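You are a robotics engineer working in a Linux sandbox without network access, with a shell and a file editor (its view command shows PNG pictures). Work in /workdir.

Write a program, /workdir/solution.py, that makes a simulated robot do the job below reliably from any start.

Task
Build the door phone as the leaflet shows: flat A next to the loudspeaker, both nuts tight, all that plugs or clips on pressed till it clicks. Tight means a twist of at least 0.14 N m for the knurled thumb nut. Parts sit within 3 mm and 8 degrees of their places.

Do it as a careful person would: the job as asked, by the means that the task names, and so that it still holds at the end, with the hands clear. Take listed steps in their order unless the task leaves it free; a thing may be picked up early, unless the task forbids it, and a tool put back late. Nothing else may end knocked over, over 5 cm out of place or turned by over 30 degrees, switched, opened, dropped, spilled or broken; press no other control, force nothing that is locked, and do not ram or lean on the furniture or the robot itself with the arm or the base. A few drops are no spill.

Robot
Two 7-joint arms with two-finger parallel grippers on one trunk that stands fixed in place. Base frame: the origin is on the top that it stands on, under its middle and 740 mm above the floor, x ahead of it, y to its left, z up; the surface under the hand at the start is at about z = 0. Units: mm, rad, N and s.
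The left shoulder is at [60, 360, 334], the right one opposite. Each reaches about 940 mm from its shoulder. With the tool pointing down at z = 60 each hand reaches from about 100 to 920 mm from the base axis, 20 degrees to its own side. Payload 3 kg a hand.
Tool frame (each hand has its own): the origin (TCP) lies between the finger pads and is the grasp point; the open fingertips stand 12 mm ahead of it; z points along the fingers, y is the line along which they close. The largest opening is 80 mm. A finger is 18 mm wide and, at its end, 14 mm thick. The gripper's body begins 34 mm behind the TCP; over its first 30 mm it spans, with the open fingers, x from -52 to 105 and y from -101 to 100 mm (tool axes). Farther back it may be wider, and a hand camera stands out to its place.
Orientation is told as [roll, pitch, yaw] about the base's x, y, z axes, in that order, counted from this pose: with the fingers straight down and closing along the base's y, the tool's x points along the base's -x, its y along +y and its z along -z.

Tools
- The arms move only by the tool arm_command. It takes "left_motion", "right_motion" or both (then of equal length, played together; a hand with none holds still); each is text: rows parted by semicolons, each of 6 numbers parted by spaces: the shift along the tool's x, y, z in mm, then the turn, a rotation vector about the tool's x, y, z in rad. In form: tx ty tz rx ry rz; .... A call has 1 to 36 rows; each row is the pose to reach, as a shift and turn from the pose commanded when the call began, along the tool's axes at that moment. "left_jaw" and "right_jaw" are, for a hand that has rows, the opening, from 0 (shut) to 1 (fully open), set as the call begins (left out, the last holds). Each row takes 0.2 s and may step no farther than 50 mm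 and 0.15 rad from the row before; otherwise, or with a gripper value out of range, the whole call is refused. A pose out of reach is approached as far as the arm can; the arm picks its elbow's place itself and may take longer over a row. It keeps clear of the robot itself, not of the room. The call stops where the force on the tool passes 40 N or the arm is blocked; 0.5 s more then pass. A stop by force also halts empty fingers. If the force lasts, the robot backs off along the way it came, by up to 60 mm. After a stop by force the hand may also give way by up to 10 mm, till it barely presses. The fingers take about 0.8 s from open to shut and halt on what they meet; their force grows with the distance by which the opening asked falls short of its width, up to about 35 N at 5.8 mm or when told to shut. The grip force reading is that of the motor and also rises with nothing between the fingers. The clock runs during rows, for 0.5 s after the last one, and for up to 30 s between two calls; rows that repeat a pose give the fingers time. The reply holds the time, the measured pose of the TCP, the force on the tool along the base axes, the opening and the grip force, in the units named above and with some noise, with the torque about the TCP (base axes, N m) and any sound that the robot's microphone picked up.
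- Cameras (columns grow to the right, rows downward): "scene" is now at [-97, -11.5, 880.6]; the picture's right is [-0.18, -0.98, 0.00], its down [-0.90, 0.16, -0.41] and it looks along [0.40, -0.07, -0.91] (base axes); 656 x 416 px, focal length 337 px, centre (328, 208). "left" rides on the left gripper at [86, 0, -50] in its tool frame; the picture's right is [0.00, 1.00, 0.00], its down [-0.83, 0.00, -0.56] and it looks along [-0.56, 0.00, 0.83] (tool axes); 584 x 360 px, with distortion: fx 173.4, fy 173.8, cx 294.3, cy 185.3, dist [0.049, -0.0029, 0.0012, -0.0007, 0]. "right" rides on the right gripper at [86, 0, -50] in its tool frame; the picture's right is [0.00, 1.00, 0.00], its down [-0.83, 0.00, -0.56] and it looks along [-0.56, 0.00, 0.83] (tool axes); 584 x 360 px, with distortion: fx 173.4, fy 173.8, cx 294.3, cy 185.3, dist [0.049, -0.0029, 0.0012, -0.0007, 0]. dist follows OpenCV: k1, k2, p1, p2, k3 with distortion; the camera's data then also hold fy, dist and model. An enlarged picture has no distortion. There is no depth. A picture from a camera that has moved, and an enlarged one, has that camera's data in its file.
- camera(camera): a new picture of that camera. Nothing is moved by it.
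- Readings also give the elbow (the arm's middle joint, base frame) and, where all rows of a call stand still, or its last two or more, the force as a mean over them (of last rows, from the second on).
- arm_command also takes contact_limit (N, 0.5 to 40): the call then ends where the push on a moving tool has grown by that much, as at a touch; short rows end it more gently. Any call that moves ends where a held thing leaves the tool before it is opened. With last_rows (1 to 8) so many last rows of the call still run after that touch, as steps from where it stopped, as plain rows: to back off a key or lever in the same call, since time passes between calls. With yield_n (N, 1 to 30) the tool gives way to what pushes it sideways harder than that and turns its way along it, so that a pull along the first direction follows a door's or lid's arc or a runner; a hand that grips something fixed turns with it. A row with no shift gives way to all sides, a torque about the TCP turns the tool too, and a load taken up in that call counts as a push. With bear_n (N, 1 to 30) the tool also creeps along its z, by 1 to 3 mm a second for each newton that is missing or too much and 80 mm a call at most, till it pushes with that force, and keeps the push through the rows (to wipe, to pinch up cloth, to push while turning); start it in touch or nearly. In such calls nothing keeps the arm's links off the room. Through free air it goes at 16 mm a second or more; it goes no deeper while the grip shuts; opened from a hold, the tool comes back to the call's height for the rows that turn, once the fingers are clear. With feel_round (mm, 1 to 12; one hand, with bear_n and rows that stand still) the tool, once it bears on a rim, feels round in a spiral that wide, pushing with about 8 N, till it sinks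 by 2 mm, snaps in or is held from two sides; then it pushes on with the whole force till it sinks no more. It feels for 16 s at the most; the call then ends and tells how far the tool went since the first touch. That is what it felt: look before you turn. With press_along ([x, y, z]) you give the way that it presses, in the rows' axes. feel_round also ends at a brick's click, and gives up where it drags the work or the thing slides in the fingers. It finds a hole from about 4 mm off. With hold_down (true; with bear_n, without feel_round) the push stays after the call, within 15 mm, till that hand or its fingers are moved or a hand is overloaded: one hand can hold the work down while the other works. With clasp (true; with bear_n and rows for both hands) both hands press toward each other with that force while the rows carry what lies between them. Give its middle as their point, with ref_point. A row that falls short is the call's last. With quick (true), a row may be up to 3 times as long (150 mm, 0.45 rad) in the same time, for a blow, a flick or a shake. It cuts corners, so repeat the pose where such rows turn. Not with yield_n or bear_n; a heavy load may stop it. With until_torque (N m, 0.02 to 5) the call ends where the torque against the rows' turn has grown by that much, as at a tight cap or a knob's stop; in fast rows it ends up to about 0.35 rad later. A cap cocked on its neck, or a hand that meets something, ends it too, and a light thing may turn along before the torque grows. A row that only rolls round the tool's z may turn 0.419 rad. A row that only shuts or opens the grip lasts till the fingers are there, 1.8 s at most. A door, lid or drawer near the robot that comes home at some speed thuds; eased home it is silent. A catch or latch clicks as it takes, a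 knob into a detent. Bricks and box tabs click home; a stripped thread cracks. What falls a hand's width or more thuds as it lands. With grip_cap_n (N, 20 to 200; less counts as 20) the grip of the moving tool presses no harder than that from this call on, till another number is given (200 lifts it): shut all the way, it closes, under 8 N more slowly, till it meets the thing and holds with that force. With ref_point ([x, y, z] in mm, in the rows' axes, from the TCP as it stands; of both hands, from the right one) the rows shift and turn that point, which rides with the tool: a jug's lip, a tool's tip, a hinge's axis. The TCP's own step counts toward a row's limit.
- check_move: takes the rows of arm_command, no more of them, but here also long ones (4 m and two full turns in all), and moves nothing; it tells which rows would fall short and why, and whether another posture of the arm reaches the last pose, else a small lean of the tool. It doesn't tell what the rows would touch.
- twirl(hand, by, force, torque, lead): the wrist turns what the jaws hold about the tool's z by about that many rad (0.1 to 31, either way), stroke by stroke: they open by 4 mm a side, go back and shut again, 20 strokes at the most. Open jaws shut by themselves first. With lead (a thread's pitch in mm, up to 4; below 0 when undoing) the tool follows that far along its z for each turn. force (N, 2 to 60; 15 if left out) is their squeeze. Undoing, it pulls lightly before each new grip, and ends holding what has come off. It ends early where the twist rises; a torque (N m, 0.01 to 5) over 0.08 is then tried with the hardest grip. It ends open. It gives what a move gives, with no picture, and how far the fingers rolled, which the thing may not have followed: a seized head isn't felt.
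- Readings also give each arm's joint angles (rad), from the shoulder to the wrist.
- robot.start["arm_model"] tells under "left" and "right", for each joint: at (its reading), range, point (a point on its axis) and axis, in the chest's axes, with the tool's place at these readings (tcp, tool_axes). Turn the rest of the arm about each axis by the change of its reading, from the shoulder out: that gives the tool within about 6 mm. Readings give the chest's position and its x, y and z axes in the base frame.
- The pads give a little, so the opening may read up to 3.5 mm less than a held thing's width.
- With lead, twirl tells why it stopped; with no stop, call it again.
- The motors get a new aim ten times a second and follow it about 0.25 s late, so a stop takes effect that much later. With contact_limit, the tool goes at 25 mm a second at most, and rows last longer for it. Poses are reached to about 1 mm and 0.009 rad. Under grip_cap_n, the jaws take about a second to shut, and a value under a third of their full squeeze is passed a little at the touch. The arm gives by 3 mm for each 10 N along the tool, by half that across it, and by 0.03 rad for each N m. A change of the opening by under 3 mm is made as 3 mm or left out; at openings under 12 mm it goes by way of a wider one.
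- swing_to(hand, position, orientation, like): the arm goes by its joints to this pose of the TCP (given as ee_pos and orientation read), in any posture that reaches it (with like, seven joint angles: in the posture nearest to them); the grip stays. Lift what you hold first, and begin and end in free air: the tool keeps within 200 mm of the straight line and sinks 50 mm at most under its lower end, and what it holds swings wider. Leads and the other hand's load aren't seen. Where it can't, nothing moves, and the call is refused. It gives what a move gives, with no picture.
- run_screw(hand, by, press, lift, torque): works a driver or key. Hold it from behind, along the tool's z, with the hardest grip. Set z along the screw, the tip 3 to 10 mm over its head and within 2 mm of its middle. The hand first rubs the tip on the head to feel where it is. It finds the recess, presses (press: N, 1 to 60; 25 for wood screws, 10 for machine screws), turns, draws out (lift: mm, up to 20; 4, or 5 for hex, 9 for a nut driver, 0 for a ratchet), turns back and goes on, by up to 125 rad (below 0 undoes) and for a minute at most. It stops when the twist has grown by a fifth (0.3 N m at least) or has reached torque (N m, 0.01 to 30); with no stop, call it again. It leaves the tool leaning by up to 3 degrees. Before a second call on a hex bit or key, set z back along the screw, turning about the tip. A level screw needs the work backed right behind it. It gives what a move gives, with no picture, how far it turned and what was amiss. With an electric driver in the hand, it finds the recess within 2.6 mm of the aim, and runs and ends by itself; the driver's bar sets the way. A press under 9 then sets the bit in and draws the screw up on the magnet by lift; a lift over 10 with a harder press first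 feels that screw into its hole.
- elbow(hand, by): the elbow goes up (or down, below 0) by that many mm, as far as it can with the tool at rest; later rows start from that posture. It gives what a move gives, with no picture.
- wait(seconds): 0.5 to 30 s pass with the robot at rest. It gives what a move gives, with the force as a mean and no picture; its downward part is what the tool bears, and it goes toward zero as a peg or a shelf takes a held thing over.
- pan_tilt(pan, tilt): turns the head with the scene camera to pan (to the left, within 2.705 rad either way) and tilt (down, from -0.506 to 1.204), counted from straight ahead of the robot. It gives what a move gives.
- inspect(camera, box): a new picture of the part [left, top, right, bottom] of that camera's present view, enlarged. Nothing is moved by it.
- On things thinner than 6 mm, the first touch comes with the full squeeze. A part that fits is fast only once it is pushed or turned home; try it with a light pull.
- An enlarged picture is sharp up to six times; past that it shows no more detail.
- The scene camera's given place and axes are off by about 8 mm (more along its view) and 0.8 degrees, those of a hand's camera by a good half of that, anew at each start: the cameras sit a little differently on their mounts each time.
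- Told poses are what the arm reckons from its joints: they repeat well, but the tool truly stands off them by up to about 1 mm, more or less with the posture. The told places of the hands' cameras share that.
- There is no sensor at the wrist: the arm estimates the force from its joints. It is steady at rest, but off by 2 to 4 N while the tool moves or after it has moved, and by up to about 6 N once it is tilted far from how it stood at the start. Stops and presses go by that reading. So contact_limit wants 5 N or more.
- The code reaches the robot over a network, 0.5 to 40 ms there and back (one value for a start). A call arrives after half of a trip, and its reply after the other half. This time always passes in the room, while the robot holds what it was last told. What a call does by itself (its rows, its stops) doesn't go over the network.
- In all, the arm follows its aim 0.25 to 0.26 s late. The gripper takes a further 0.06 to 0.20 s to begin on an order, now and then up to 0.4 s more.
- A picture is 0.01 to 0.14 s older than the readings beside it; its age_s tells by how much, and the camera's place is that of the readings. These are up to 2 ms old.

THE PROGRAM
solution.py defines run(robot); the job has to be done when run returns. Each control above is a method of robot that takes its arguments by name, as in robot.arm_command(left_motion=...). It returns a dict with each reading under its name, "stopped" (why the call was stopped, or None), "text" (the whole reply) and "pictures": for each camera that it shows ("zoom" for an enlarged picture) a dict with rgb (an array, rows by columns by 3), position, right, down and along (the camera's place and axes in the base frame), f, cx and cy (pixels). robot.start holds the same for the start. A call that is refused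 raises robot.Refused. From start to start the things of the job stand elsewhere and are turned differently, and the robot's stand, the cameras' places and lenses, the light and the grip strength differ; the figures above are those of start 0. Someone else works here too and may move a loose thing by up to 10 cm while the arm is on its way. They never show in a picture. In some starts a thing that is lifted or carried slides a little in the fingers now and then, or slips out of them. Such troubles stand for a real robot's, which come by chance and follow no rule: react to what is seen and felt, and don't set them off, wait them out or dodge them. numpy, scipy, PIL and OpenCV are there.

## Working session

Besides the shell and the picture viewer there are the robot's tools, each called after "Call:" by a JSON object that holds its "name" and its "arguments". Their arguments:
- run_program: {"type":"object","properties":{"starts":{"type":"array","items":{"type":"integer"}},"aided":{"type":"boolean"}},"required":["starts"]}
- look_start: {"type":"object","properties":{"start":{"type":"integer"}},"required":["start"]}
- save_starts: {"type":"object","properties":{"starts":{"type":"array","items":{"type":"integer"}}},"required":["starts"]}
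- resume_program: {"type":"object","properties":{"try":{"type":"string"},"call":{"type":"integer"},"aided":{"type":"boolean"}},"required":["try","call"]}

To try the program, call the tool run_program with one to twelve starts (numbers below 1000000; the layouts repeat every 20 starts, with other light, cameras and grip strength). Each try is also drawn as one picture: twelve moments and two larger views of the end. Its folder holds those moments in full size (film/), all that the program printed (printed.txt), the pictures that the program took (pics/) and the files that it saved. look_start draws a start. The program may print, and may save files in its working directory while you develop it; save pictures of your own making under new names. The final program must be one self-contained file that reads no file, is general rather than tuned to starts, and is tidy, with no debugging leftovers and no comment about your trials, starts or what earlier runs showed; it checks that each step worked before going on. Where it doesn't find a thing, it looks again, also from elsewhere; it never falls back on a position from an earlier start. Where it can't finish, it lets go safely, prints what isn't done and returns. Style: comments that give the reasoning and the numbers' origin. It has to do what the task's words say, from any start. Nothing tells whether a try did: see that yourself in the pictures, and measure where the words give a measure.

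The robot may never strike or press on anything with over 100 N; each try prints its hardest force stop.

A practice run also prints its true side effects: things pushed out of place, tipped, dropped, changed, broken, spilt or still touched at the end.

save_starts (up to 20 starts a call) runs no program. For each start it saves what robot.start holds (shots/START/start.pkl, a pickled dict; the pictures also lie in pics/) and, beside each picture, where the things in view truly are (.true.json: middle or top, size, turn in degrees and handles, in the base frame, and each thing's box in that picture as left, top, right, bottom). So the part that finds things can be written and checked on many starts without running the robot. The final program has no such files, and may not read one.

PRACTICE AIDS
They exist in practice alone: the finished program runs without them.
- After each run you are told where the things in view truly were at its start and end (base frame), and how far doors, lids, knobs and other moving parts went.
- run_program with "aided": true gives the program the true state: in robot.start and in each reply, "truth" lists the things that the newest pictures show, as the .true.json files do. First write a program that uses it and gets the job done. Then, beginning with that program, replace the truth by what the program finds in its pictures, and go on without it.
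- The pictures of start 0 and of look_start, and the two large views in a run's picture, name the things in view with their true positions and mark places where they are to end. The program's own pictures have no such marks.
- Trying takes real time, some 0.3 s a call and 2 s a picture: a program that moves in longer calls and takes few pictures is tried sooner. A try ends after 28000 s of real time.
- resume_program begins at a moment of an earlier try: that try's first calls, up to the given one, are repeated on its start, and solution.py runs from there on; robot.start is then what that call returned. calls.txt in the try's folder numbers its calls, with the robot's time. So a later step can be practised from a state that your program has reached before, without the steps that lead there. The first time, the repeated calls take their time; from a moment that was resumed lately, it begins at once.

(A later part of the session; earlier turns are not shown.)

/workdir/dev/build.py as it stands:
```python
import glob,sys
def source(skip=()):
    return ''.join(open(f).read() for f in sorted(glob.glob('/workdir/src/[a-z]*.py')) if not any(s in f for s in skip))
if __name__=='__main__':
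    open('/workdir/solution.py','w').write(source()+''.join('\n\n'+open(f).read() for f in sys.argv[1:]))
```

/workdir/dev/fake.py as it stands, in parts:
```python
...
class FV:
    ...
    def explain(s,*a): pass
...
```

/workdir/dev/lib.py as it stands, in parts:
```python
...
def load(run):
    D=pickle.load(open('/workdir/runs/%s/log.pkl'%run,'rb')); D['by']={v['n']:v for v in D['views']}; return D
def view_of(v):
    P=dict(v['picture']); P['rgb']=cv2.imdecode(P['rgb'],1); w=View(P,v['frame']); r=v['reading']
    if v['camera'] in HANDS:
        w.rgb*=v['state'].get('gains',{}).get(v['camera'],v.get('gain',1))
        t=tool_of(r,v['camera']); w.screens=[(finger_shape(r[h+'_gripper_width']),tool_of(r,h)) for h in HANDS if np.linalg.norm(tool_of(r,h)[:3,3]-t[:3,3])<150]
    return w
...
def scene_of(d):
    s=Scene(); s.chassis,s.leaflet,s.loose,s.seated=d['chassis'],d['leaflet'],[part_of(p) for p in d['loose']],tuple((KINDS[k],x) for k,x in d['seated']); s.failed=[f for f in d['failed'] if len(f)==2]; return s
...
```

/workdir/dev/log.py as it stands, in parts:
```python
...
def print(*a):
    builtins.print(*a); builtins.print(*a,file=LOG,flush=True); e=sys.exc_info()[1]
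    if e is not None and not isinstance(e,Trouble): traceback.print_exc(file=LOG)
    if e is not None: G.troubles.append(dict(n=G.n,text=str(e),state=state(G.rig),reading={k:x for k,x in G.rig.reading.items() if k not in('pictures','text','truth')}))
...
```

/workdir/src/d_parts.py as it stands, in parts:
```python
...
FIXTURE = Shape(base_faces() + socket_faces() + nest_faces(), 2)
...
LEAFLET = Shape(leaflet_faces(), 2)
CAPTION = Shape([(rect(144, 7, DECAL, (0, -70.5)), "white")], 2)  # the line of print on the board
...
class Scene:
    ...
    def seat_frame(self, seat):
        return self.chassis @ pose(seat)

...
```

```bash
cd /workdir && cat src/l_job.py src/k_handle.py
```

```text
# ---------------------------------------------------------------------------
# The job
# ---------------------------------------------------------------------------

ATTEMPTS = 20  # for each step
MISHAPS = Trouble, ValueError, IndexError, cv2.error  # a picture with nothing to fit may end in one of the last three


def missing_kinds(rig):
    """One entry for each part whose whereabouts aren't known."""
    kinds = [kind for kind, _ in STEPS[len(rig.scene.seated):]]
    for part in rig.scene.loose + [rig.held] * bool(rig.held):
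        kinds.remove(part.kind)
    return kinds


def survey(scene, views, wanted, least=FAINT, anywhere=False):
    centre = place(scene.chassis, [0, 23, 0])
    scene.loose += search(scene, views, wanted, centre, (200, 540), scene.loose, scene.mistaken, least, anywhere)


def get_ready(rig):
    """Find the bench, calibrate both hands' cameras and find the parts."""
    for more_tries in (True, True, False):
        try:
            clear_hands(rig)
            find_bench(rig)
            sightings, views, offset = [], [], next(rig.scene.standpoints)
            for hand in HANDS:
                calibrate(rig, hand, sightings)
                views.append(survey_view(rig, hand, offset))
                measure_leaflet(rig, hand)
            return survey(rig.scene, views, missing_kinds(rig))
        except MISHAPS as trouble:
            if not more_tries:
                raise
            print(f"Looking again: {trouble}.")


def look_round(rig, spot):
    """Search 130 mm round a place, if a camera can get over it."""
    scene = rig.scene
    with contextlib.suppress(Trouble):
        view = rig.view(watch(rig, spot, 300), spot, 140)
        scene.loose += search(scene, [view], missing_kinds(rig), spot, (130, 130), scene.loose, scene.mistaken)


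def hunt(rig, kind):
    """Look for a part: where it was lost, then all over the bench, then on the rest of the table."""
    scene = rig.scene
    last, scene.lost_at = scene.lost_at, None
    if last is not None:
        look_round(rig, scene.ground(last))
    if scene.lying(kind):
        return
    offset = next(scene.standpoints)
    views = [survey_view(rig, hand, offset) for hand in HANDS]
    # A doubtful match may be sitting on the part that is missing.
    scene.loose = [part for part in scene.loose if part.score > 0.5]
    survey(scene, views, missing_kinds(rig))
    # What falls may bounce 200 mm and more: to between the arms' columns, or past the leaflet.
    outskirts = [np.array([50, y, 0]) for y in (120, -120, 200, -200)]
    outskirts += [place(scene.leaflet, [x, 130, 0]) for x in (-350, 350)]
    for spot in sorted(outskirts, key=lambda spot: 0 if last is None else np.linalg.norm(spot - last)):
        if not scene.lying(kind):
            look_round(rig, spot)
    if not scene.lying(kind):
        # It may have fallen on the phone. The best match anywhere will do, as a close look comes next.
        survey(scene, views, [kind], POSSIBLE, anywhere=True)
    if not scene.lying(kind):
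        raise Trouble(f"the {kind.name} can't be found")


def carry_on(rig, planner, only_to_move=False):
    """Do the next thing with the held part: seat it, else hand it over, else put it where it is easier to take."""
    part = rig.held
    ways = ((planner.seating, seat_part), (planner.handing, hand_over),
            (planner.setting_down, set_down), (planner.standing_up, set_down))
    for plan, act in ways[2 * only_to_move:]:
        cost, target = plan(part.hand, part.hold, part.width)
        if cost < np.inf:
            with noting_failure(rig.scene, part.hand, target):
                return act(rig, planner, target)
    raise Trouble(f"there is no place to put the {part.kind.name}")


def build_in(rig, kind, seat):
    """One step of the leaflet, tried again from whatever state a mishap has left."""
    scene, troubles, moves, stale = rig.scene, 0, 0, 0
    for _ in range(4 * ATTEMPTS):
        stale += 1
        try:
            if rig.held:
                # A hold that leads nowhere is given up, and the part is taken anew.
                moves += 1
                carry_on(rig, Planner(rig, rig.held, seat), only_to_move=moves > 4 or rig.held.kind is not kind)
            elif stale > 12:
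                # A step takes five turns at most if all goes well: things aren't as they are believed to be.
                scene.loose, scene.lost_at, stale = [], None, 0
            elif scene.lying(kind):
                # The part that was handled last is the last in the list.
                moves, planner = 0, Planner(rig, scene.lying(kind)[-1], seat)
                try:
                    take(rig, planner)
                except Cramped:
                    make_room(rig, planner)
            else:
                hunt(rig, kind)
        except MISHAPS as trouble:
            print(f"{kind.name}: {trouble}")
            troubles += 1
        if (kind, seat) in scene.seated:
            return
        if troubles == ATTEMPTS:
            break
    raise Trouble(f"gave up on the {kind.name}")


def clear_hands(rig):
    if rig.held:
        carry_on(rig, Planner(rig, rig.held, rig.held.kind.seats[0]), only_to_move=True)
    for hand in sorted(HANDS, key=lambda hand: rig.tool(hand)[2, 3]):
        rig.park(hand)


def run(robot):
    rig = Rig(robot, Scene())
    try:
        get_ready(rig)
        for kind, seat in STEPS:
            build_in(rig, kind, seat)
    except MISHAPS as trouble:
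        print(f"Stopped: {trouble}.")
    try:
        clear_hands(rig)
    except MISHAPS as trouble:
        print(f"The hands aren't clear: {trouble}.")
    left = [kind.name for kind, _ in STEPS[len(rig.scene.seated):]]
    print("Not built in: " + ", ".join(left) + "." if left else "The door phone is built.")


# ---------------------------------------------------------------------------
# Handling: taking, handing over, setting down and seating a part
# ---------------------------------------------------------------------------

LIGHT_PUSH, FIRM_PUSH = 12.0, 33.0  # N; push fits take up to 25 N, and the arm stops by itself at 40 N
NUT_SIZE, NUT_PITCH, NUT_RUN = 20.0, 1.0, 4.5  # mm; the thread takes this far above the cover
NUT_TWIST = 0.2  # N m; the 0.14 asked for, and what the wrist's estimate may be off by


@contextlib.contextmanager
def noting_failure(scene, hand, target):
    """Keeps in mind a pose at which something went wrong, so that the next plan differs."""
    try:
        yield
    except Trouble as trouble:
        if not isinstance(trouble, Slipped):
            scene.failed.append((hand, target))
        raise


def close_on(rig, part, pick):
    """From the standoff, feel the way to the part and grip it."""
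    hand, target = pick.hand, part.frame @ pick.spin @ pick.tool
    rig.move(hand, backed_off(target, STANDOFF - 5))
    free = rig.force(hand)
    if rig.feel(hand, target):
        rig.ease_off(hand, free, target[:3, 2], 0.6)
    if not differs(rig.tool(hand), target, 3, 0.05):
        rig.grip(hand, 0)
        # The pads give by a good millimetre.
        if abs(rig.opening(hand) + 1.2 - pick.width) < 2.5:
            found = inverse(part.frame @ pick.spin) @ rig.tool(hand)
            part.hand, part.width, part.hold = hand, pick.width, pose(found[:3, 3], pick.hold[:3, :3])
            rig.held = part
            return
        rig.grip(hand, pick.opening)
    rig.slide(hand, backed_off(rig.tool(hand), STANDOFF))
    raise Trouble(f"the {hand} hand didn't get hold of the {part.kind.name}")


def take(rig, planner, only_to_move=False):
    """Pick a part up. It is looked at from above and again just before the grip, as it may be moved at any time."""
    scene, part, looked = rig.scene, planner.part, False
    for _ in range(5):
        pick, planned, close = planner.pick(only_to_move), part.frame, False
        if pick:
            hand, target = pick.hand, planned @ pick.spin @ pick.tool
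            close = looked and not differs(rig.tool(hand), backed_off(target, HOVER), 80, 0.4)
            with noting_failure(scene, hand, target):
                if close:
                    rig.move(hand, backed_off(target, STANDOFF), opening=pick.opening)
                else:
                    rig.travel(hand, backed_off(target, HOVER))
        elif looked:
            raise Cramped(f"there is no way to take the {part.kind.name} where it lies")
        else:
            hand = watch(rig, part.middle, 190)
            target = rig.tool(hand)
        with noting_failure(scene, hand, target):
            # What is seen again and again but never felt is taken for a trick of the light.
            if part.misses == 3 or not look_at(rig, hand, part, afresh=not close):
                scene.mistaken.append(part)
                scene.lose(part)
                raise Trouble(f"the {part.kind.name} isn't where it seemed to be")
            if close and not differs(planned, part.frame, 2.5, 0.12):
                part.misses += 1
                close_on(rig, part, pick)
                break
        looked = True
    else:
        raise Trouble(f"the {part.kind.name} looks different each time")
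    scene.loose.remove(part)
    part.misses = 0
    # Straight up out of a nest first.
    rig.slide(hand, shifted(rig.tool(hand), (NEST_HEIGHT + 4) * EZ), 6)
    rig.slide(hand, backed_off(rig.tool(hand), STANDOFF))
    look_in_hand(rig)


def make_room(rig, planner):
    """For a part that the fingers can't get at: take a neighbour away, else shove the part itself."""
    scene, part = rig.scene, planner.part
    own = Blocks(placed_blocks(part.frame, part.kind.blocks))
    for other in sorted(scene.loose, key=lambda other: np.linalg.norm(other.middle - part.middle)):
        # An opened finger takes up about 25 mm.
        if other is not part and not other.made_way and own.gap(placed_balls(other.frame, outline(other.kind))) < 25:
            other.made_way = True
            with contextlib.suppress(Cramped):
                return take(rig, Planner(rig, other, other.kind.seats[0]), only_to_move=True)
    cost, move = planner.shoving()
    if cost == np.inf:
        scene.mistaken.append(part)
        scene.lose(part)
        raise Trouble(f"the {part.kind.name} can't be shoved either")
    hand, tool, shift = move
    # Whatever comes of it, the same shove shouldn't be needed twice.
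    scene.failed.append((hand, tool))
    rig.travel(hand, backed_off(tool, STANDOFF))
    rig.grip(hand, 0)
    free = rig.force(hand)
    if not rig.feel(hand, tool):
        if tool[2, 3] - FINGERTIP > place(part.frame, part.kind.shape.corners)[:, 2].max():
            rig.slide(hand, shifted(tool, shift - 3 * EZ), SLOW, bear_n=LIGHT_PUSH)
            rig.ease_off(hand, free, -EZ)
        else:
            rig.feel(hand, shifted(tool, shift), LIGHT_PUSH)
    part.frame = shifted(part.frame, (rig.tool(hand) - tool)[:3, 3] * [1, 1, 0])
    scene.lose(part)
    rig.slide(hand, backed_off(shifted(rig.tool(hand), -2 * unit(shift)), STANDOFF), 12)


def let_go(rig):
    part, rig.held = rig.held, None
    part.frame = rig.tool(part.hand) @ inverse(part.hold)
    rig.scene.loose.append(part)
    rig.grip(part.hand, part.width + LET_GO)
    rig.slide(part.hand, backed_off(rig.tool(part.hand), STANDOFF), 12)


def set_down(rig, planner, target):
    hand = planner.part.hand
    rig.travel(hand, shifted(target, 35 * EZ))
    free = rig.force(hand)
    if rig.feel(hand, shifted(target, -1.5 * EZ)):
        rig.ease_off(hand, free, -EZ)
    let_go(rig)


def hand_over(rig, planner, giving):
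    part, giver = rig.held, rig.held.hand
    rig.travel(giver, giving)
    look_in_hand(rig)
    cost, pick = planner.taking(giver, part.hold, part.width, rig.tool(giver))
    if cost == np.inf:
        raise Trouble(f"the other hand can't get at the {part.kind.name} as it is held")
    taker, shape = pick.hand, part.kind.shape
    rig.travel(taker, backed_off(part.frame @ pick.tool, HOVER), other=rig.joints(giver))
    look_in_hand(rig)
    rig.move(taker, backed_off(part.frame @ pick.tool, STANDOFF), opening=pick.opening)
    # The two arms disagree by up to 2 mm, so the taker goes by its own camera.
    view = rig.view(taker, part.middle, shape.radius + 14)
    view.explain(view.screens)
    starts = [part.frame, best_placings(shape, view, [part.frame], grid_shifts(4, 0.5, view.frame[:3, :3]), 1, 0.4)[0][1]]
    fit = max((fit_edges(shape, start, view, leeway(start, np.eye(3), [1.0] * 3, [0.03] * 3)) for start in starts),
              key=lambda fit: fit.found)
    part.frame = fit.frame if fit.found > 0.4 else part.frame
    opening = part.width + 2 * LET_GO
    try:
        close_on(rig, part, pick)
    except Trouble:
        rig.slide(taker, backed_off(rig.tool(taker), STANDOFF))
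        raise
    rig.grip(giver, opening)
    rig.move(giver, backed_off(rig.tool(giver), HOVER), 15)
    look_in_hand(rig)


def line_up(rig, planner, seated):
    """Bring the held part over its seat. Returns the tool's pose with the part at home, or None if that has to wait."""
    scene, part = rig.scene, rig.held
    hand, kind = part.hand, part.kind
    spin = inverse(scene.seat_frame(planner.seat)) @ seated

    def over(height):
        return shifted(scene.seat_frame(planner.seat) @ spin @ part.hold, height * EZ)

    # The cover would hide the whole chassis from the camera, so it waits beside it.
    aside = 100 * scene.chassis[:3, 1] * (kind is COVER)
    high = shifted(over(kind.entry + 30), aside)
    if differs(rig.tool(hand), high, 60, 0.3):
        rig.travel(hand, high)
    else:
        rig.move(hand, high)
    look_in_hand(rig)
    # If an end of it hangs 6 mm lower than was thought, it has to be levelled and looked at again first.
    sags = differs(high, shifted(over(kind.entry + 30), aside), 20, 6 / kind.shape.radius)
    if sags or planner.seating(hand, part.hold, part.width, seated)[0] == np.inf:
        return None
    view = rig.view(hand, place(scene.chassis, [*planner.seat[:2], planner.seat[2] + 10]), 40 + kind.shape.radius / 2)
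    view.screens.append((kind.shape, part.frame))
    measure_chassis(rig, view)
    rig.move(hand, over(kind.entry + 30))
    if rig.feel(hand, over(kind.entry + 8)):
        raise Trouble(f"something is in the way of the {kind.name}")
    # Part and socket in one picture: what the camera and the arm are off by cancels out.
    view = rig.view(hand, place(rig.tool(hand) @ inverse(part.hold), [0, 0, 3]), kind.shape.radius + 22)
    measure_hold(rig, view)
    if kind is not COVER:
        measure_chassis(rig, view)
    return over(0)


def insert(rig, home):
    """Lower the held part into its seat with a light push; tells whether it went in."""
    hand, kind = rig.held.hand, rig.held.kind
    free = rig.force(hand)

    def is_in():
        # Heights in the hand are good to about 1 mm.
        return rig.tool(hand)[2, 3] - home[2, 3] < kind.catch + 1.4

    # The joints stick by up to 0.7 mm; each stage makes up for what the last one missed.
    for height in (kind.entry + 4, kind.entry + 1, -1.5):
        if rig.feel(hand, shifted(home, height * EZ)):
            break
    if not is_in():
        rig.press(hand, free, LIGHT_PUSH, home)
    if not is_in():
        rig.ease_off(hand, free, -EZ)
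        rig.rows(hand, np.zeros((4, 6)), bear_n=LIGHT_PUSH, feel_round=2.5, press_along=(-rig.tool(hand)[2, :3]).tolist())
    went_in = is_in()
    if went_in and kind is not NUT:
        rig.press(hand, free, FIRM_PUSH if kind.clicks else LIGHT_PUSH, home)
    rig.ease_off(hand, free, -EZ)
    return went_in


def press_home(rig, kind, seat):
    """Press on a part with the fingertips, if it slid in the grip before it clicked."""
    scene = rig.scene
    # The hood has no lid, so the fingers stand on its side walls. Else they line up with the phone, clear of the plates.
    x, opening, yaw = (-7, 48, 0) if kind is HOOD else (0, 0, np.pi / 2)
    top = scene.seat_frame(seat) @ pose([x, 0, kind.shape.corners[:, 2].max() + FINGERTIP], DOWN)
    room = Blocks(scene.blocks())
    hand, home = min(itertools.product(HANDS, (yawed(top, yaw), yawed(top, yaw - np.pi))),
                     key=lambda option: rig.posture(*option, room)[0])
    rig.travel(hand, shifted(home, 30 * EZ))
    rig.grip(hand, opening)
    free = rig.force(hand)
    rig.feel(hand, shifted(home, -EZ))
    rig.press(hand, free, FIRM_PUSH, home)
    rig.ease_off(hand, free, -EZ)
    rig.slide(hand, shifted(home, STANDOFF * EZ))
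    return hand


def tighten(rig, hand, seat):
    """Run down a nut that stands on its stud, and tighten it; tells whether it came up firm after its full run."""
    # The fingertips stay 2 mm above the lens, which stands 6 mm above the cover: they hold the nut's top 7 mm.
    lowest = place(rig.scene.seat_frame(seat), [0, 0, 8 + FINGERTIP])
    rig.grip(hand, NUT_SIZE + 2 * LET_GO)
    height, rolled, firm = NUT_RUN, 0, 0
    # The twist is only an estimate, so it has to rise twice running.
    for _ in range(7):
        rig.move(hand, pose(lowest + height * EZ, rig.tool(hand)[:3, :3]), 6)
        angle = 3 if firm else 20
        # The hand follows the nut down as far as it may; a stroke's worth beyond that the arm gives.
        lead = float(np.clip(height / (angle / (2 * np.pi)), 0.1, NUT_PITCH))
        reply = rig.call("twirl", hand=hand, by=angle, force=30, torque=NUT_TWIST, lead=lead)
        rolled, firm = rolled + reply["fingers rolled"], (firm + 1) * ("the twist" in reply["text"])
        height = max(height - lead * reply["fingers rolled"] / (2 * np.pi), 0)
        if firm == 2 or rig.opening(hand) < NUT_SIZE - 4:
            break
    # Last, a turn with the hardest grip: the pads slip on the knurl at about 0.22 N m, which spares the thread.
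    rig.move(hand, pose(lowest, rig.tool(hand)[:3, :3]), 6, opening=NUT_SIZE + 2 * LET_GO)
    rig.grip(hand, 0)
    rig.rows(hand, [[0, 0, 0, 0, 0, angle] for angle in (0.1, 0.2, 0.3, 0.4, 0.5, 0.5)])
    rig.grip(hand, NUT_SIZE + 2 * LET_GO)
    rig.slide(hand, backed_off(rig.tool(hand), STANDOFF), 12)
    return firm == 2 and rolled > 2 * np.pi * NUT_RUN / NUT_PITCH


def unscrew(rig, hand, part, seat):
    """Take a nut off its stud again. It is never just pulled, as that would lift the whole phone."""
    rig.feel(hand, pose(place(rig.scene.seat_frame(seat), [0, 0, 10 + FINGERTIP]), rig.tool(hand)[:3, :3]))
    for _ in range(4):
        rig.call("twirl", hand=hand, by=-20, force=35, lead=-NUT_PITCH)
        # It ends open, unless it holds what has come off.
        if rig.opening(hand) < NUT_SIZE + 2:
            break
    if abs(rig.opening(hand) - NUT_SIZE) < 3:
        rig.scene.loose.remove(part)
        rig.held, part.hand, part.hold = part, hand, pose([0, 0, 7 + FINGERTIP], DOWN)
    else:
        rig.scene.lose(part)
    rig.slide(hand, backed_off(rig.tool(hand), STANDOFF), 6)
    if rig.held:
        look_in_hand(rig)


def sits_right(rig, hand, part, seat):
    """Look whether the part that the hand has just left is in its seat; its frame is brought up to date."""
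    scene, kind, before = rig.scene, part.kind, rig.scene.seated
    view = rig.view(hand, place(scene.seat_frame(seat), kind.shape.middle), min(kind.shape.radius + 28, 110))
    scene.seated += ((kind, seat),)
    with contextlib.suppress(Trouble):
        measure_chassis(rig, view)
    scene.seated = before
    home = spun_toward(kind, scene.seat_frame(seat), view.eye - part.middle)
    seen = fitted_in_phone(scene, kind, home, view)
    part.frame, part.score = seen.frame, seen.score
    return seen.score > 0.3 and not differs(home, seen.frame, 2.2, 0.09)


def seat_part(rig, planner, target):
    """Put the held part in its seat, make it fast and check it. It stays in the hand if it has to be taken otherwise."""
    scene, part, seat = rig.scene, rig.held, planner.seat
    hand, kind = part.hand, part.kind
    home = line_up(rig, planner, target @ inverse(part.hold))
    if home is None:
        return
    clicks = rig.clicks
    if not insert(rig, home):
        rig.slide(hand, shifted(home, (kind.entry + 20) * EZ), 12)
        look_in_hand(rig)
        raise Trouble(f"the {kind.name} didn't go in")
    if kind is NUT:
        rig.held, part.frame = None, scene.seat_frame(seat)
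        scene.loose.append(part)
        fast = tighten(rig, hand, seat)
    else:
        let_go(rig)
        for _ in range(2):
            if kind.clicks and rig.clicks <= clicks:
                hand = press_home(rig, kind, seat)
        fast = rig.clicks > clicks
    # What has clicked or come up firm can only be in its place, whatever a picture seems to show.
    if not sits_right(rig, hand, part, seat) and not fast:
        if kind is NUT:
            unscrew(rig, hand, part, seat)
        raise Trouble(f"the {kind.name} doesn't sit right")
    if kind.clicks and not fast:
        raise Trouble(f"the {kind.name} didn't click")
    scene.loose.remove(part)
    scene.seated += ((kind, seat),)
```

```bash
cd /workdir && cat src/j_look.py src/d_parts.py; cat dev/t35.py; diff snaps/03_0112_outline/h_find.py src/h_find.py
```

```text
# ---------------------------------------------------------------------------
# Close looks: at a part that lies, at a part in the hand, and at the chassis
# ---------------------------------------------------------------------------

PRINT_GRAIN = 0.2  # mm a pixel in the picture of a plate's lettering


@functools.lru_cache(maxsize=None)
def inked_word():
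    """The word FLAT where it stands on a plate's top of 22 x 6 mm."""
    ink = np.zeros((round(6 / PRINT_GRAIN), round(22 / PRINT_GRAIN)), np.uint8)
    for stroke in np.round(16 * ((LETTERING.reshape(-1, 2, 2) + [11, 3]) / PRINT_GRAIN - 0.5)).astype(np.int32):
        cv2.polylines(ink, [stroke], False, 255, 2, cv2.LINE_AA, 4)
    return cv2.GaussianBlur(np.float32(ink), (0, 0), 1.3)


def legibility(frame, view):
    """How well a plate's top reads as FLAT in that frame, and with the plate turned end for end."""
    top = place(frame, [0, 0, 25])
    if view.scale(top) * frame[:3, 2] @ unit(view.eye - top) < 1.2:
        return np.zeros(2)
    along, up = np.meshgrid(*(np.arange(PRINT_GRAIN / 2 - half, half, PRINT_GRAIN) for half in (11.6, 4)))
    patch = view.sample(view.project(place(frame, np.stack([-up, along, 25 + 0 * up], -1))))
    # The print is light on the dark plates and dark on the yellow one.
    level = patch.mean(-1)
    ink = np.abs(level - np.median(level))
    return np.array([cv2.matchTemplate(ink, np.ascontiguousarray(inked_word()[::way, ::way]),
                                       cv2.TM_CCOEFF_NORMED).max() for way in (1, -1)])


def bore_shade(frame, view, end):
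    """The brightness in the middle of a nut's end, as a share of that round it."""
    x, y = np.meshgrid(*[np.arange(-7, 7.1, 0.25)] * 2)
    level = view.sample(view.project(place(frame, np.stack([x, y, end + 0 * x], -1)))).mean(-1)
    level, radius = cv2.GaussianBlur(level, (0, 0), 3), np.hypot(x, y)
    return (level[radius < 2.5].min() + 5) / (np.percentile(level[(radius > 4.5) & (radius < 7)], 25) + 5)


def righted(kind, frame, view):
    """The frame, turned end for end if a name plate's lettering or a nut's bore says so."""
    if kind in PLATES:
        straight, turned = legibility(frame, view)
        if turned > max(straight + 0.08, 0.4):
            return frame @ pose(axes=about(2, np.pi))
    elif kind is NUT:
        facing = frame[:3, 2] @ unit(view.eye - place(frame, kind.shape.middle))
        # Only the foot has a bore. It reads about 0.3, and the plain top 0.85 and more.
        if abs(facing) > 0.35 and (bore_shade(frame, view, 15 * (facing > 0)) < 0.7) == (facing > 0):
            return frame @ pose(15 * EZ, about(0, np.pi))
    return frame


def refitted(scene, part, view):
    """The part fitted anew from where it was last seen."""
    view.explain(view.screens)
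    starts = part.frame, sharpened(part.kind.shape, view, part.frame)
    return max((settled(scene, part.kind, start, view) for start in starts), key=lambda fitted: fitted.score)


def fitted_in_phone(scene, kind, frame, view):
    """A part that stands in the phone, fitted by those of its edges that the phone doesn't hide."""
    phone = [(assembly(scene.seated), scene.chassis)] * (kind is not COVER)
    fit = fit_edges(kind.shape, frame, view, leeway(frame, np.eye(3), [1.5] * 3, [0.05] * 3), screens=phone)
    return Part(kind, righted(kind, fit.frame, view), fit.found - 0.1)


def look_at(rig, hand, part, afresh):
    """Bring a lying part's frame up to date; tells whether it is still about there.

    Afresh, all its attitudes are tried again, and its neighbours are measured too.
    """
    scene, kind = rig.scene, part.kind
    view = rig.view(hand, part.middle, min(kind.shape.radius + (30 if afresh else 15), 130))
    others = [other for other in scene.loose if other is not part]
    options = [refitted(scene, part, view)]
    if afresh or options[0].score < part.score - 0.15:
        options += search(scene, [view], [kind], part.middle, (0, 0), others)
    if scene.over_phone(part.middle):
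        options.append(fitted_in_phone(scene, kind, part.frame, view))
    best = max(options, key=lambda option: option.score)
    if best.score < LIKELY:
        return False
    part.frame, part.score = spun_toward(kind, righted(kind, best.frame, view), part.frame[:3, 0]), best.score
    for other in others:
        if afresh and showing([view], other.middle, 5):
            again = refitted(scene, other, view)
            other.frame = again.frame if again.score > 0.55 else other.frame
    return True


def fits_between_pads(shape, guess, tool, view):
    """Fits of a held part that may have slid or turned in the plane of the pads."""
    middle = place(guess, shape.middle)
    sight = unit(np.cross(tool[:3, 1], np.cross(middle - view.eye, tool[:3, 1])))
    frames = [shifted(turned_about(guess, tool[:3, 3], angle * tool[:3, 1]), depth * sight)
              for angle in np.arange(-6, 7) * min(0.08, 3 / shape.radius) for depth in range(-12, 13, 3)]
    # Across the pads it can be off only by what the camera is.
    shifts = [along * np.cross(sight, tool[:3, 1]) + across * tool[:3, 1]
              for along in np.arange(-12, 12.1, 0.5) for across in (0, -0.7, 0.7, -1.4, 1.4)]
    starts = [guess] + [frame for _, frame in best_placings(shape, view, frames, np.array(shifts), 3, 0.4)]
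    fits = [fit_edges(shape, start, view, leeway(start, tool[:3, :3], [2, 0.5, 2], [0.015, 0.1, 0.015]))
            for start in starts]
    unturned = leeway(guess, tool[:3, :3], [1, 0.5, 1], [0.01, 0.002, 0.01])
    return fits + [fit_edges(shape, guess, view, unturned, reaches) for reaches in ((2.5, 1.2, 0.7), (0.9, 0.7))]


def measure_hold(rig, view):
    """Fit the held part to a picture of its own hand's camera."""
    part = rig.held
    shape, tool = part.kind.shape, rig.tool(part.hand)
    expected = tool @ inverse(part.hold)

    def merit(fit):
        """Mostly it hasn't moved, and a small turn or a shift along the sight shows only faintly."""
        step = step_between(expected, fit.frame)
        return fit.found - min(0.015 * np.linalg.norm(step[:3]), 0.05) - min(3 * np.linalg.norm(step[3:]), 0.04)

    view.explain(view.screens)
    fit = max(fits_between_pads(shape, expected, tool, view), key=merit)
    # The pads square a part, unless they have it by a shallow edge; then it may hang up to 10 degrees askew.
    for roll in (0.09, -0.09, 0.045, -0.045, 0.135, -0.135, 0.18, -0.18):
        if fit.found < 0.65:
            askew = turned_about(expected, place(tool, 8 * EZ), roll * tool[:3, 0])
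            rival = max(fits_between_pads(shape, askew, tool, view), key=merit)
            fit = rival if rival.found > fit.found + 0.08 else fit
    if fit.found < 0.4:
        raise Trouble(f"the {part.kind.name} doesn't sit in the fingers as it should")
    part.frame, part.score = righted(part.kind, fit.frame, view), fit.found
    part.hold = inverse(part.frame) @ tool
    view.screens.append((shape, part.frame))


def look_in_hand(rig):
    part = rig.held
    middle = place(rig.tool(part.hand) @ inverse(part.hold), part.kind.shape.middle)
    measure_hold(rig, rig.view(part.hand, middle, part.kind.shape.radius + 12))


def measure_chassis(rig, view):
    """Bring the chassis' frame up to date: its board lies loose, and each posture of an arm errs differently."""
    scene = rig.scene
    view.explain(view.screens)
    # The wider the search, the more millimetres of edge it takes to rule out a chance match.
    for reach, least in ((4, 50), (25, 120), (110, 200)):
        fit = track(assembly(scene.seated), levelled(scene.chassis), view, reach, 1.5)
        if fit.found > 0.5 and fit.length > least:
            scene.chassis = fit.frame
            return
    raise Trouble("the chassis isn't where it was")


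def watch(rig, point, distance):
    """Bring a camera over a place; returns the hand, which is the one that gets there most easily."""
    room, options = Blocks(rig.scene.blocks()), []
    for hand, yaw, angle, (tip, roll) in itertools.product(
            HANDS, np.arange(-2, 3) * np.pi / 4, (0.3, 0.6), ((0, 0), *itertools.product((0.4, 0.8), (0, 0.4, -0.4)))):
        tool = aimed(rig, hand, point, distance, turn(EY * tip) @ turn(EX * roll) @ turn(EZ * yaw) @ DOWN, angle)
        sight = point - place(tool, rig.camera_mount(hand)[:3, 3])
        far = np.linalg.norm(rig.tool(hand)[:3, 3] - tool[:3, 3]) / 500
        if room.gap(placed_balls(tool, np.vstack([GRIPPER_BODY, FINGER_BEADS]))) > 20:
            options.append((2 * angle_between(sight, -EZ) + 0.2 * abs(yaw) + far + 9 * (tool[2, 3] < 90), hand, tool))
    cost, best = cheapest(np.array([option[0] for option in options]),
                          lambda k: (rig.posture(*options[k][1:], room)[0], options[k][1:]))
    if cost == np.inf:
        raise Trouble(f"neither camera gets a view of {point.round()}")
    rig.travel(*best)
    return best[0]


# ---------------------------------------------------------------------------
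# The parts: their bulk, where they can be gripped, and where they belong
# ---------------------------------------------------------------------------


def block(size, low, high, at=(0, 0)):
    """A box, or with one size a cylinder, as (frame, size, is round)."""
    return pose([*at, (low + high) / 2]), (size[0], size[-1], high - low), len(size) == 1


def placed_blocks(frame, blocks):
    return [(frame @ own, size, is_round) for own, size, is_round in blocks]


@dataclass(eq=False)
class Kind:
    """One kind of part.

    grips: (block, axis) for each pair of faces that the jaws can take.
    rests: the part's directions that point up when it lies still on a level top, the usual one first.
    seats: where its foot ends up, in the chassis' frame.
    entry: how far it goes in from the first possible touch.
    catch: from how far above its seat a light push no longer takes it down.
    symmetry: how often it looks the same in a full turn; 0 if it is round.
    """

    name: str
    shape: Shape
    blocks: list
    grips: list
    rests: list
    seats: list
    entry: float
    catch: float = 0.0
    symmetry: int = 1
    clicks: bool = False
    paint: str = "dark"


def round_kind(name, faces, diameter, height, seats, entry, rests=(EZ, -EZ), shank=0, **more):
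    whole = block((diameter,), 0, height)
    return Kind(name, Shape(faces, 0.7), [whole], [(block((diameter,), shank, height), 1), (whole, 2)],
                rests, seats, entry, symmetry=0, **more)


def plate_kind(letter, colour, x):
    body, whole = block((14, 26), 7, 25), block((14, 26), 0, 25)
    return Kind(f"name plate {letter}", Shape(plate_faces(colour), 0.7), [whole],
                [(body, 1), (body, 0), (block((11, 23), 0, 25), 2)], (EZ, EX, EY, -EZ), [(x, PLATE_Y, 11)], 7,
                symmetry=2, paint=colour)


CAMERA_BODY, LENS, FOB_BODY = block((30, 30), 5, 17), block((14,), 17, 29), block((28, 40), 5, 19)
HOOD_WALLS = [block((3, 65), 0, 52, (-31, 0))] + [
    block((length, 3), 0, height, (length / 2 - 32.5, y)) for y in (-31, 31) for length, height in ((45, 52), (65, 42))]

CAMERA = Kind("camera module", Shape(camera_faces(), 0.7), [block((30, 30), 0, 17), LENS],
              [(CAMERA_BODY, 1), (CAMERA_BODY, 0), (LENS, 1)], (EZ,), [(CAMERA_X, 0, 11)], 5, 3, clicks=True,
              paint="green")
SPEAKER = round_kind("loudspeaker", speaker_faces(), 36, 15, [(SPEAKER_X, 0, 10)], 5)
FOB = Kind("fob reader", Shape(fob_faces(), 0.7), [block((28, 40), 0, 19)],
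           [(FOB_BODY, 1), (FOB_BODY, 0), (block((18, 26), 0, 19), 2)], (EZ, -EZ, EX, -EX), [(FOB_X, 0, 11)], 5,
           2, clicks=True, paint="blue")
PLATES = [plate_kind(*plate) for plate in zip("ABC", ("red", "yellow", "teal"), FLATS_X)]
# The push beside the fob reader goes in first, while the fingers still have room on its other side.
PUSH = round_kind("bell push", push_faces(), 13, 26, [(x, PUSH_Y, 11) for x in FLATS_X[::-1]], 7, rests=(EX, -EZ),
                  shank=7, catch=1.5, clicks=True, paint="chrome")
# The cover is taken at its middle, as the pads can't keep it level from elsewhere.
COVER = Kind("cover", Shape(cover_faces()), [block((276, 58), 0, 30)], [(block((14, 58), 0, 30), 1)], (EZ,),
             [(0, 0, 4)], 20, paint="steel")
NUT = round_kind("thumb nut", nut_faces(), 20, 15, [(x, 0, 34) for x in (-STUD_X, STUD_X)], 8, (EZ, EX, -EZ),
                 catch=5)
BEZEL = round_kind("lens bezel", bezel_faces(), 26, 12, [(CAMERA_X, 0, 34)], 6, catch=3, clicks=True)
# The hood is taken over its centre of mass; pressed nearer its closed end, it tips instead of clicking.
HOOD = Kind("rain hood", Shape(hood_faces()), HOOD_WALLS,
            [(block((22, 65), 0, 52, (-11, 0)), 1), (block((3, 20), 0, 52, (-31, 0)), 0)], (EZ, EX, EY, -EY),
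            [(-109, 0, 4)], 30, 25, clicks=True)

# In the order of the leaflet's steps.
KINDS = [CAMERA, SPEAKER, FOB, *PLATES, PUSH, COVER, NUT, BEZEL, HOOD]
STEPS = [(kind, seat) for kind in KINDS for seat in kind.seats]

FIXTURE = Shape(base_faces() + socket_faces() + nest_faces(), 2)
NEST_SHAPES = {at: Shape(socket(rect, outer, hole, 0, NEST_HEIGHT, "dark", at), 2) for outer, hole, at in NESTS}
LEAFLET = Shape(leaflet_faces(), 2)
CAPTION = Shape([(rect(144, 7, DECAL, (0, -70.5)), "white")], 2)  # the line of print on the board
# Board, nests and chassis in the chassis' frame; then the heap of cloth and the post beyond the board's TOP end.
BENCH = ([block(BOARD_SIZE, -BOARD_TOP, 0, BOARD_MIDDLE), block(CRADLE, 0, 5), block((270, 52), 0, 10),
          block((27, 27), 0, 16, (CAMERA_X, 0)), block((43.4,), 0, 15, (SPEAKER_X, 0)),
          block((25, 33), 0, 16, (FOB_X, 0))]
         + [block(outer, 0, NEST_HEIGHT, at) for outer, _, at in NESTS]
         + [block((16, 46), 0, 18, (x, 0)) for x in FLATS_X]
         + [block((size,), 0, top, (x, 0)) for x in (-STUD_X, STUD_X) for size, top in ((9, 31), (5, 42))]
         + [block((230,), -BOARD_TOP, 70, (-489, 121)), block((170,), 0, 135, (-489, 121)),
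            block((140,), 0, 900, (-710, 210))])
# The table is 1200 x 800 mm, with the chassis in its middle. Round it stand a cabinet, a wall, a machine and a desk.
FURNITURE = [block((600, 2000), 0, 350, (-960, 0)), block((600, 2000), 0, 2000, (-1060, 0)),
             block((3000, 600), 0, 2000, (0, 730)), block((600, 600), 0, 150, (920, 400))]
TABLE = block((4000, 4000), -100, 0)
LEAFLET_BLOCKS = placed_blocks(LEAFLET_SHEET, [block(LEAFLET_SIZE, -150, 0, (0, 155))])


@functools.lru_cache(maxsize=2)
def assembly(seated):
    """The chassis with these parts built in.

    The base's edges don't count, as it is dark on dark. Nor do those of the small parts, which have
    play, except when the cover is next: then they hide the sockets, and the cover has to pass over them.
    """
    faces, backing = socket_faces(), base_faces()
    cover_is_next = STEPS[len(seated):][:1] == [(COVER, COVER.seats[0])]
    for kind, seat in seated:
        counted = faces if kind is COVER or cover_is_next else backing
        counted.extend((corners + seat, colour) for corners, colour in kind.shape.faces)
    return Shape(faces, backing=backing)


@dataclass(eq=False)
class Part:
    """A part and where it was last seen; hold is the tool's pose in its frame while a hand has it."""

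    kind: Kind
    frame: np.ndarray
    score: float = 0.0
    hand: str = None
    hold: np.ndarray = None
    width: float = 0.0
    misses: int = 0  # grips that came to nothing
    made_way: bool = False  # it has been moved for the sake of another part

    @property
    def middle(self):
        return place(self.frame, self.kind.shape.middle)


class Scene:
    """Where everything is believed to be."""

    def __init__(self):
        self.chassis = self.leaflet = None
        self.loose = []  # parts that lie about
        self.seated = ()  # (kind, seat) of the parts that are built in
        self.lost_at = None  # where a part was last before it went missing
        self.failed = []  # (hand, tool pose) of the picks that came to nothing
        self.mistaken = []  # parts that weren't there when a hand came for them
        self.standpoints = itertools.cycle(((0, 0), (-70, 60), (60, -60)))  # so that each survey sees it differently

    def lying(self, kind):
        return [part for part in self.loose if part.kind is kind]

    def lose(self, part):
        self.loose = [other for other in self.loose if other is not part]
        self.lost_at = part.middle

    def seat_frame(self, seat):
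        return self.chassis @ pose(seat)

    def items(self, without=None):
        """(kind, frame) of all parts that aren't in a hand."""
        return ([(kind, self.seat_frame(seat)) for kind, seat in self.seated]
                + [(part.kind, part.frame) for part in self.loose if part is not without])

    def blocks(self, without=None):
        blocks = [TABLE]
        if self.chassis is not None:
            blocks += placed_blocks(self.chassis, BENCH + FURNITURE)
        if self.leaflet is not None:
            blocks += placed_blocks(self.leaflet, LEAFLET_BLOCKS)
        for kind, frame in self.items(without):
            blocks += placed_blocks(frame, kind.blocks)
        return blocks

    def level(self, points, margin=0.0):
        """Height of the table, or of the board for places within that margin of it."""
        local = place(inverse(self.chassis), points)[..., :2] - BOARD_MIDDLE
        return BOARD_TOP * (np.abs(local) < np.divide(BOARD_SIZE, 2) + margin).all(-1)

    def nests_under(self, point):
        local = place(inverse(self.chassis), point)[:2]
        return [(shape, self.chassis) for at, shape in NEST_SHAPES.items() if np.linalg.norm(local - at) < 8]

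    def over_phone(self, point):
        return (np.abs(place(inverse(self.chassis), point)[:2]) < (142, 30)).all()

    def ground(self, point):
        """The place under a point where a thing would lie; on the phone that is the sockets or the cover."""
        phone = 34 if any(kind is COVER for kind, _ in self.seated) else 15
        return np.r_[point[:2], self.level(point) + phone * self.over_phone(point)]
import fake as F
from fake import *
A=[]
_l=L.line_cost
def l(hand,start,end,room,oa):
    first,one=best_posture(hand,start,room,oa)
    if first<np.inf:
        s,o=best_posture(hand,end,room,oa,one)
        if s<np.inf: a=step_between(arm_balls(hand,(one+o)/2)[3][0],(start+end)/2)/np.repeat([25,.2],3); A.append(a@a)
    return _l(hand,start,end,room,oa)
L.line_cost=l
one(120,.6,.3); print(len(A),np.percentile(A,[25,50,75,90,95,99]))
21a22,24
>     elif leaning and kind is COVER:
>         # The phone that it may fall on lifts an end of it by up to 20 degrees, or a side by up to 45.
>         ups = unit(np.array(list(itertools.product((0, -0.25, 0.25), (0, -0.6, 0.6), [1]))))
25,28c28,29
<         # The cover is too broad to end up on edge.
<         ups = ups[(ups[:, 2] > 0.93) | (kind is not COVER)]
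<     # Steps in yaw move the part's rim by about 5 mm.
<     turns = 24 if leaning and kind is not COVER else max(36, int(kind.shape.radius * 1.2))
---
>     # Steps in yaw move the part's rim by about 5 mm, or by 10 mm in the rough search for a leaning part.
>     turns = max(24, int(kind.shape.radius * 0.6)) if leaning else max(36, int(kind.shape.radius * 1.2))
48a50,60
> def narrowed_down(view, frame):
>     """A rough guess of the cover, improved from coarse to fine; each step moves its picture by about a cell."""
>     for cell in (4, 4, 4, 2.6, 2.6, 1.3, 1.3):
>         middle = place(frame, COVER.shape.middle)
>         steps = np.array(list(itertools.product((0, -1, 1), repeat=4))) * cell * [0.05, 0.025, 0.008, 3]
>         frames = [shifted(turned_about(frame, middle, frame[:3, :3] @ step[:3]), step[3] * unit(middle - view.eye))
>                   for step in steps]
>         frame = best_placings(COVER.shape, view, frames, grid_shifts(3 * cell, cell), 1, cell)[0][1]
>     return frame
> 
> 
135c147,148
<     step = 2.5 if leaning or radius > 40 else 1.5
---
>     rough = leaning and kind is COVER
>     step = 9 if rough else 2.5 if leaning or radius > 40 else 1.5
151a165
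>             frame = narrowed_down(view, frame) if rough else frame
```

```bash
cd /workdir/dev && cat lib.py | head -120; cat > t36.py <<'EOF'
from lib import *
import lib as L
D=load('043_start114'); V=[v for v in D['views'] if 462<=v['n']<=505]
for v in V: print(v['n'],v['half'],v['camera'],np.round(v['point']),[ (x['centre'],x['tilt'],x['yaw']) for x in v['truth'] if 'cover' in x['name']])
v=[v for v in V if v['n']==488][0]; w=view_of(v); sc=scene_of(v['state'])
w.explain([(LEAFLET, sc.leaflet)] + [(kind.shape, sc.seat_frame(seat)) for kind, seat in sc.seated]+[(FIXTURE, sc.chassis), (CAPTION, sc.chassis)]+w.screens)
a=w.rgb.astype(np.uint8); b=(a*w.unexplained[...,None])
cv2.imwrite('/workdir/v/a.png',np.hstack([a,b])[...,::-1])
EOF
OPENBLAS_NUM_THREADS=1 python3 t36.py
```

```text
import sys,pickle,glob,time; sys.path.insert(0,'/workdir/dev')
import build
exec(build.source(),globals())
def told(p):
    U,_,V=np.linalg.svd(np.c_[p['right'],p['down'],p['along']]); return pose(p['position'],U@V)
def tool_of(r,h): return pose(r[h+'_ee_pos'],Rotation.from_euler('xyz',r[h+'_orientation']).as_matrix()@DOWN)
def draw(view,items,s=2,g=1.4):
    im=cv2.resize(np.clip(255*(view.rgb[...,::-1]/255)**(1/g),0,255).astype(np.uint8),None,fx=s,fy=s,interpolation=cv2.INTER_CUBIC)
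    for shape,frame in items:
        i=shape.visible_edges(place(inverse(frame),view.eye)); P=place(frame,shape.points[i]); P=P[view.clear(P)]
        for u,v in (view.project(P)+.5)*s-.5: cv2.circle(im,(int(u*16),int(v*16)),8,(255,0,255),-1,cv2.LINE_AA,4)
    return im
def sheet(ims,cols,w=584,out='/workdir/v/a.png',rot=True):
    ims=[cv2.resize(i[::-1,::-1] if rot else i,(w,int(w*i.shape[0]/i.shape[1]) if i.shape[0]==i.shape[1] else int(w*360/584)),interpolation=cv2.INTER_AREA) for i in ims]
    while len(ims)%cols: ims.append(ims[0]*0)
    cv2.imwrite(out,np.vstack([np.hstack(ims[k:k+cols]) for k in range(0,len(ims),cols)]))
YAW=lambda d: turn(EZ*np.radians(d))
SURVEYS={int(f.split('start')[1].split('/')[0]):f for f in glob.glob('/workdir/runs/00[78]_start*/survey.pkl')}
np.set_printoptions(precision=2,suppress=True,linewidth=170)
def load(run):
    D=pickle.load(open('/workdir/runs/%s/log.pkl'%run,'rb')); D['by']={v['n']:v for v in D['views']}; return D
def view_of(v):
    P=dict(v['picture']); P['rgb']=cv2.imdecode(P['rgb'],1); w=View(P,v['frame']); r=v['reading']
    if v['camera'] in HANDS:
        w.rgb*=v['state'].get('gains',{}).get(v['camera'],v.get('gain',1))
        t=tool_of(r,v['camera']); w.screens=[(finger_shape(r[h+'_gripper_width']),tool_of(r,h)) for h in HANDS if np.linalg.norm(tool_of(r,h)[:3,3]-t[:3,3])<150]
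    return w
def part_of(p): return None if p is None else Part(**dict(p,kind=KINDS[p['kind']]))
def scene_of(d):
    s=Scene(); s.chassis,s.leaflet,s.loose,s.seated=d['chassis'],d['leaflet'],[part_of(p) for p in d['loose']],tuple((KINDS[k],x) for k,x in d['seated']); s.failed=[f for f in d['failed'] if len(f)==2]; return s
class FakeRig(Rig):
    def __init__(self,d,reading):
        self.scene=scene_of(d); self.reading=reading; self.held=part_of(d['held']); self.corrections=d['corr']
464 140 right [344.  31.  24.] [([408.0, 32.0, 26.0], 3, -90.0)]
467 130 right [409.  32.  24.] [([408.0, 32.0, 26.0], 3, -90.0)]
473 130 left [408.  32.  25.] [([408.0, 32.0, 26.0], 3, -90.0)]
475 130 left [408.  33.  25.] [([408.0, 32.0, 26.0], 3, -90.0)]
481 153.81237825027827 left [411.   1.  69.] [([413.0, 2.0, 69.0], 3, -87.0)]
483 153.81237825027827 left [440.  31.  78.] [([443.0, 32.0, 79.0], 4, -94.0)]
484 110.90618912513914 left [340.  30.  23.] [([443.0, 32.0, 78.0], 4, -94.0)]
488 140 left [340.  31.  24.] [([292.0, 0.0, 44.0], 18, -148.0)]
490 122 left [194.  47.  -0.] [([292.0, 0.0, 44.0], 18, -148.0)]
491 122 left [194. 282.  -0.] [([292.0, 0.0, 44.0], 18, -148.0)]
492 122 left [194. 517.  -0.] [([292.0, 0.0, 44.0], 18, -148.0)]
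493 122 left [414.  47.  -0.] [([292.0, 0.0, 44.0], 18, -148.0)]
494 122 left [414. 282.  -0.] [([292.0, 0.0, 44.0], 18, -148.0)]
495 122 left [414. 517.  -0.] [([292.0, 0.0, 44.0], 18, -148.0)]
498 122 right [ 196. -333.    0.] [([292.0, 0.0, 44.0], 18, -148.0)]
499 122 right [196. -98.   0.] [([292.0, 0.0, 44.0], 18, -148.0)]
500 122 right [196. 137.   0.] [([292.0, 0.0, 44.0], 18, -148.0)]
501 122 right [ 416. -333.    0.] [([292.0, 0.0, 44.0], 18, -148.0)]
502 122 right [416. -98.   0.] [([292.0, 0.0, 44.0], 18, -148.0)]
503 122 right [416. 137.   0.] [([292.0, 0.0, 44.0], 18, -148.0)]
505 140 right [ 50 120   0] [([292.0, 0.0, 44.0], 18, -148.0)]
```

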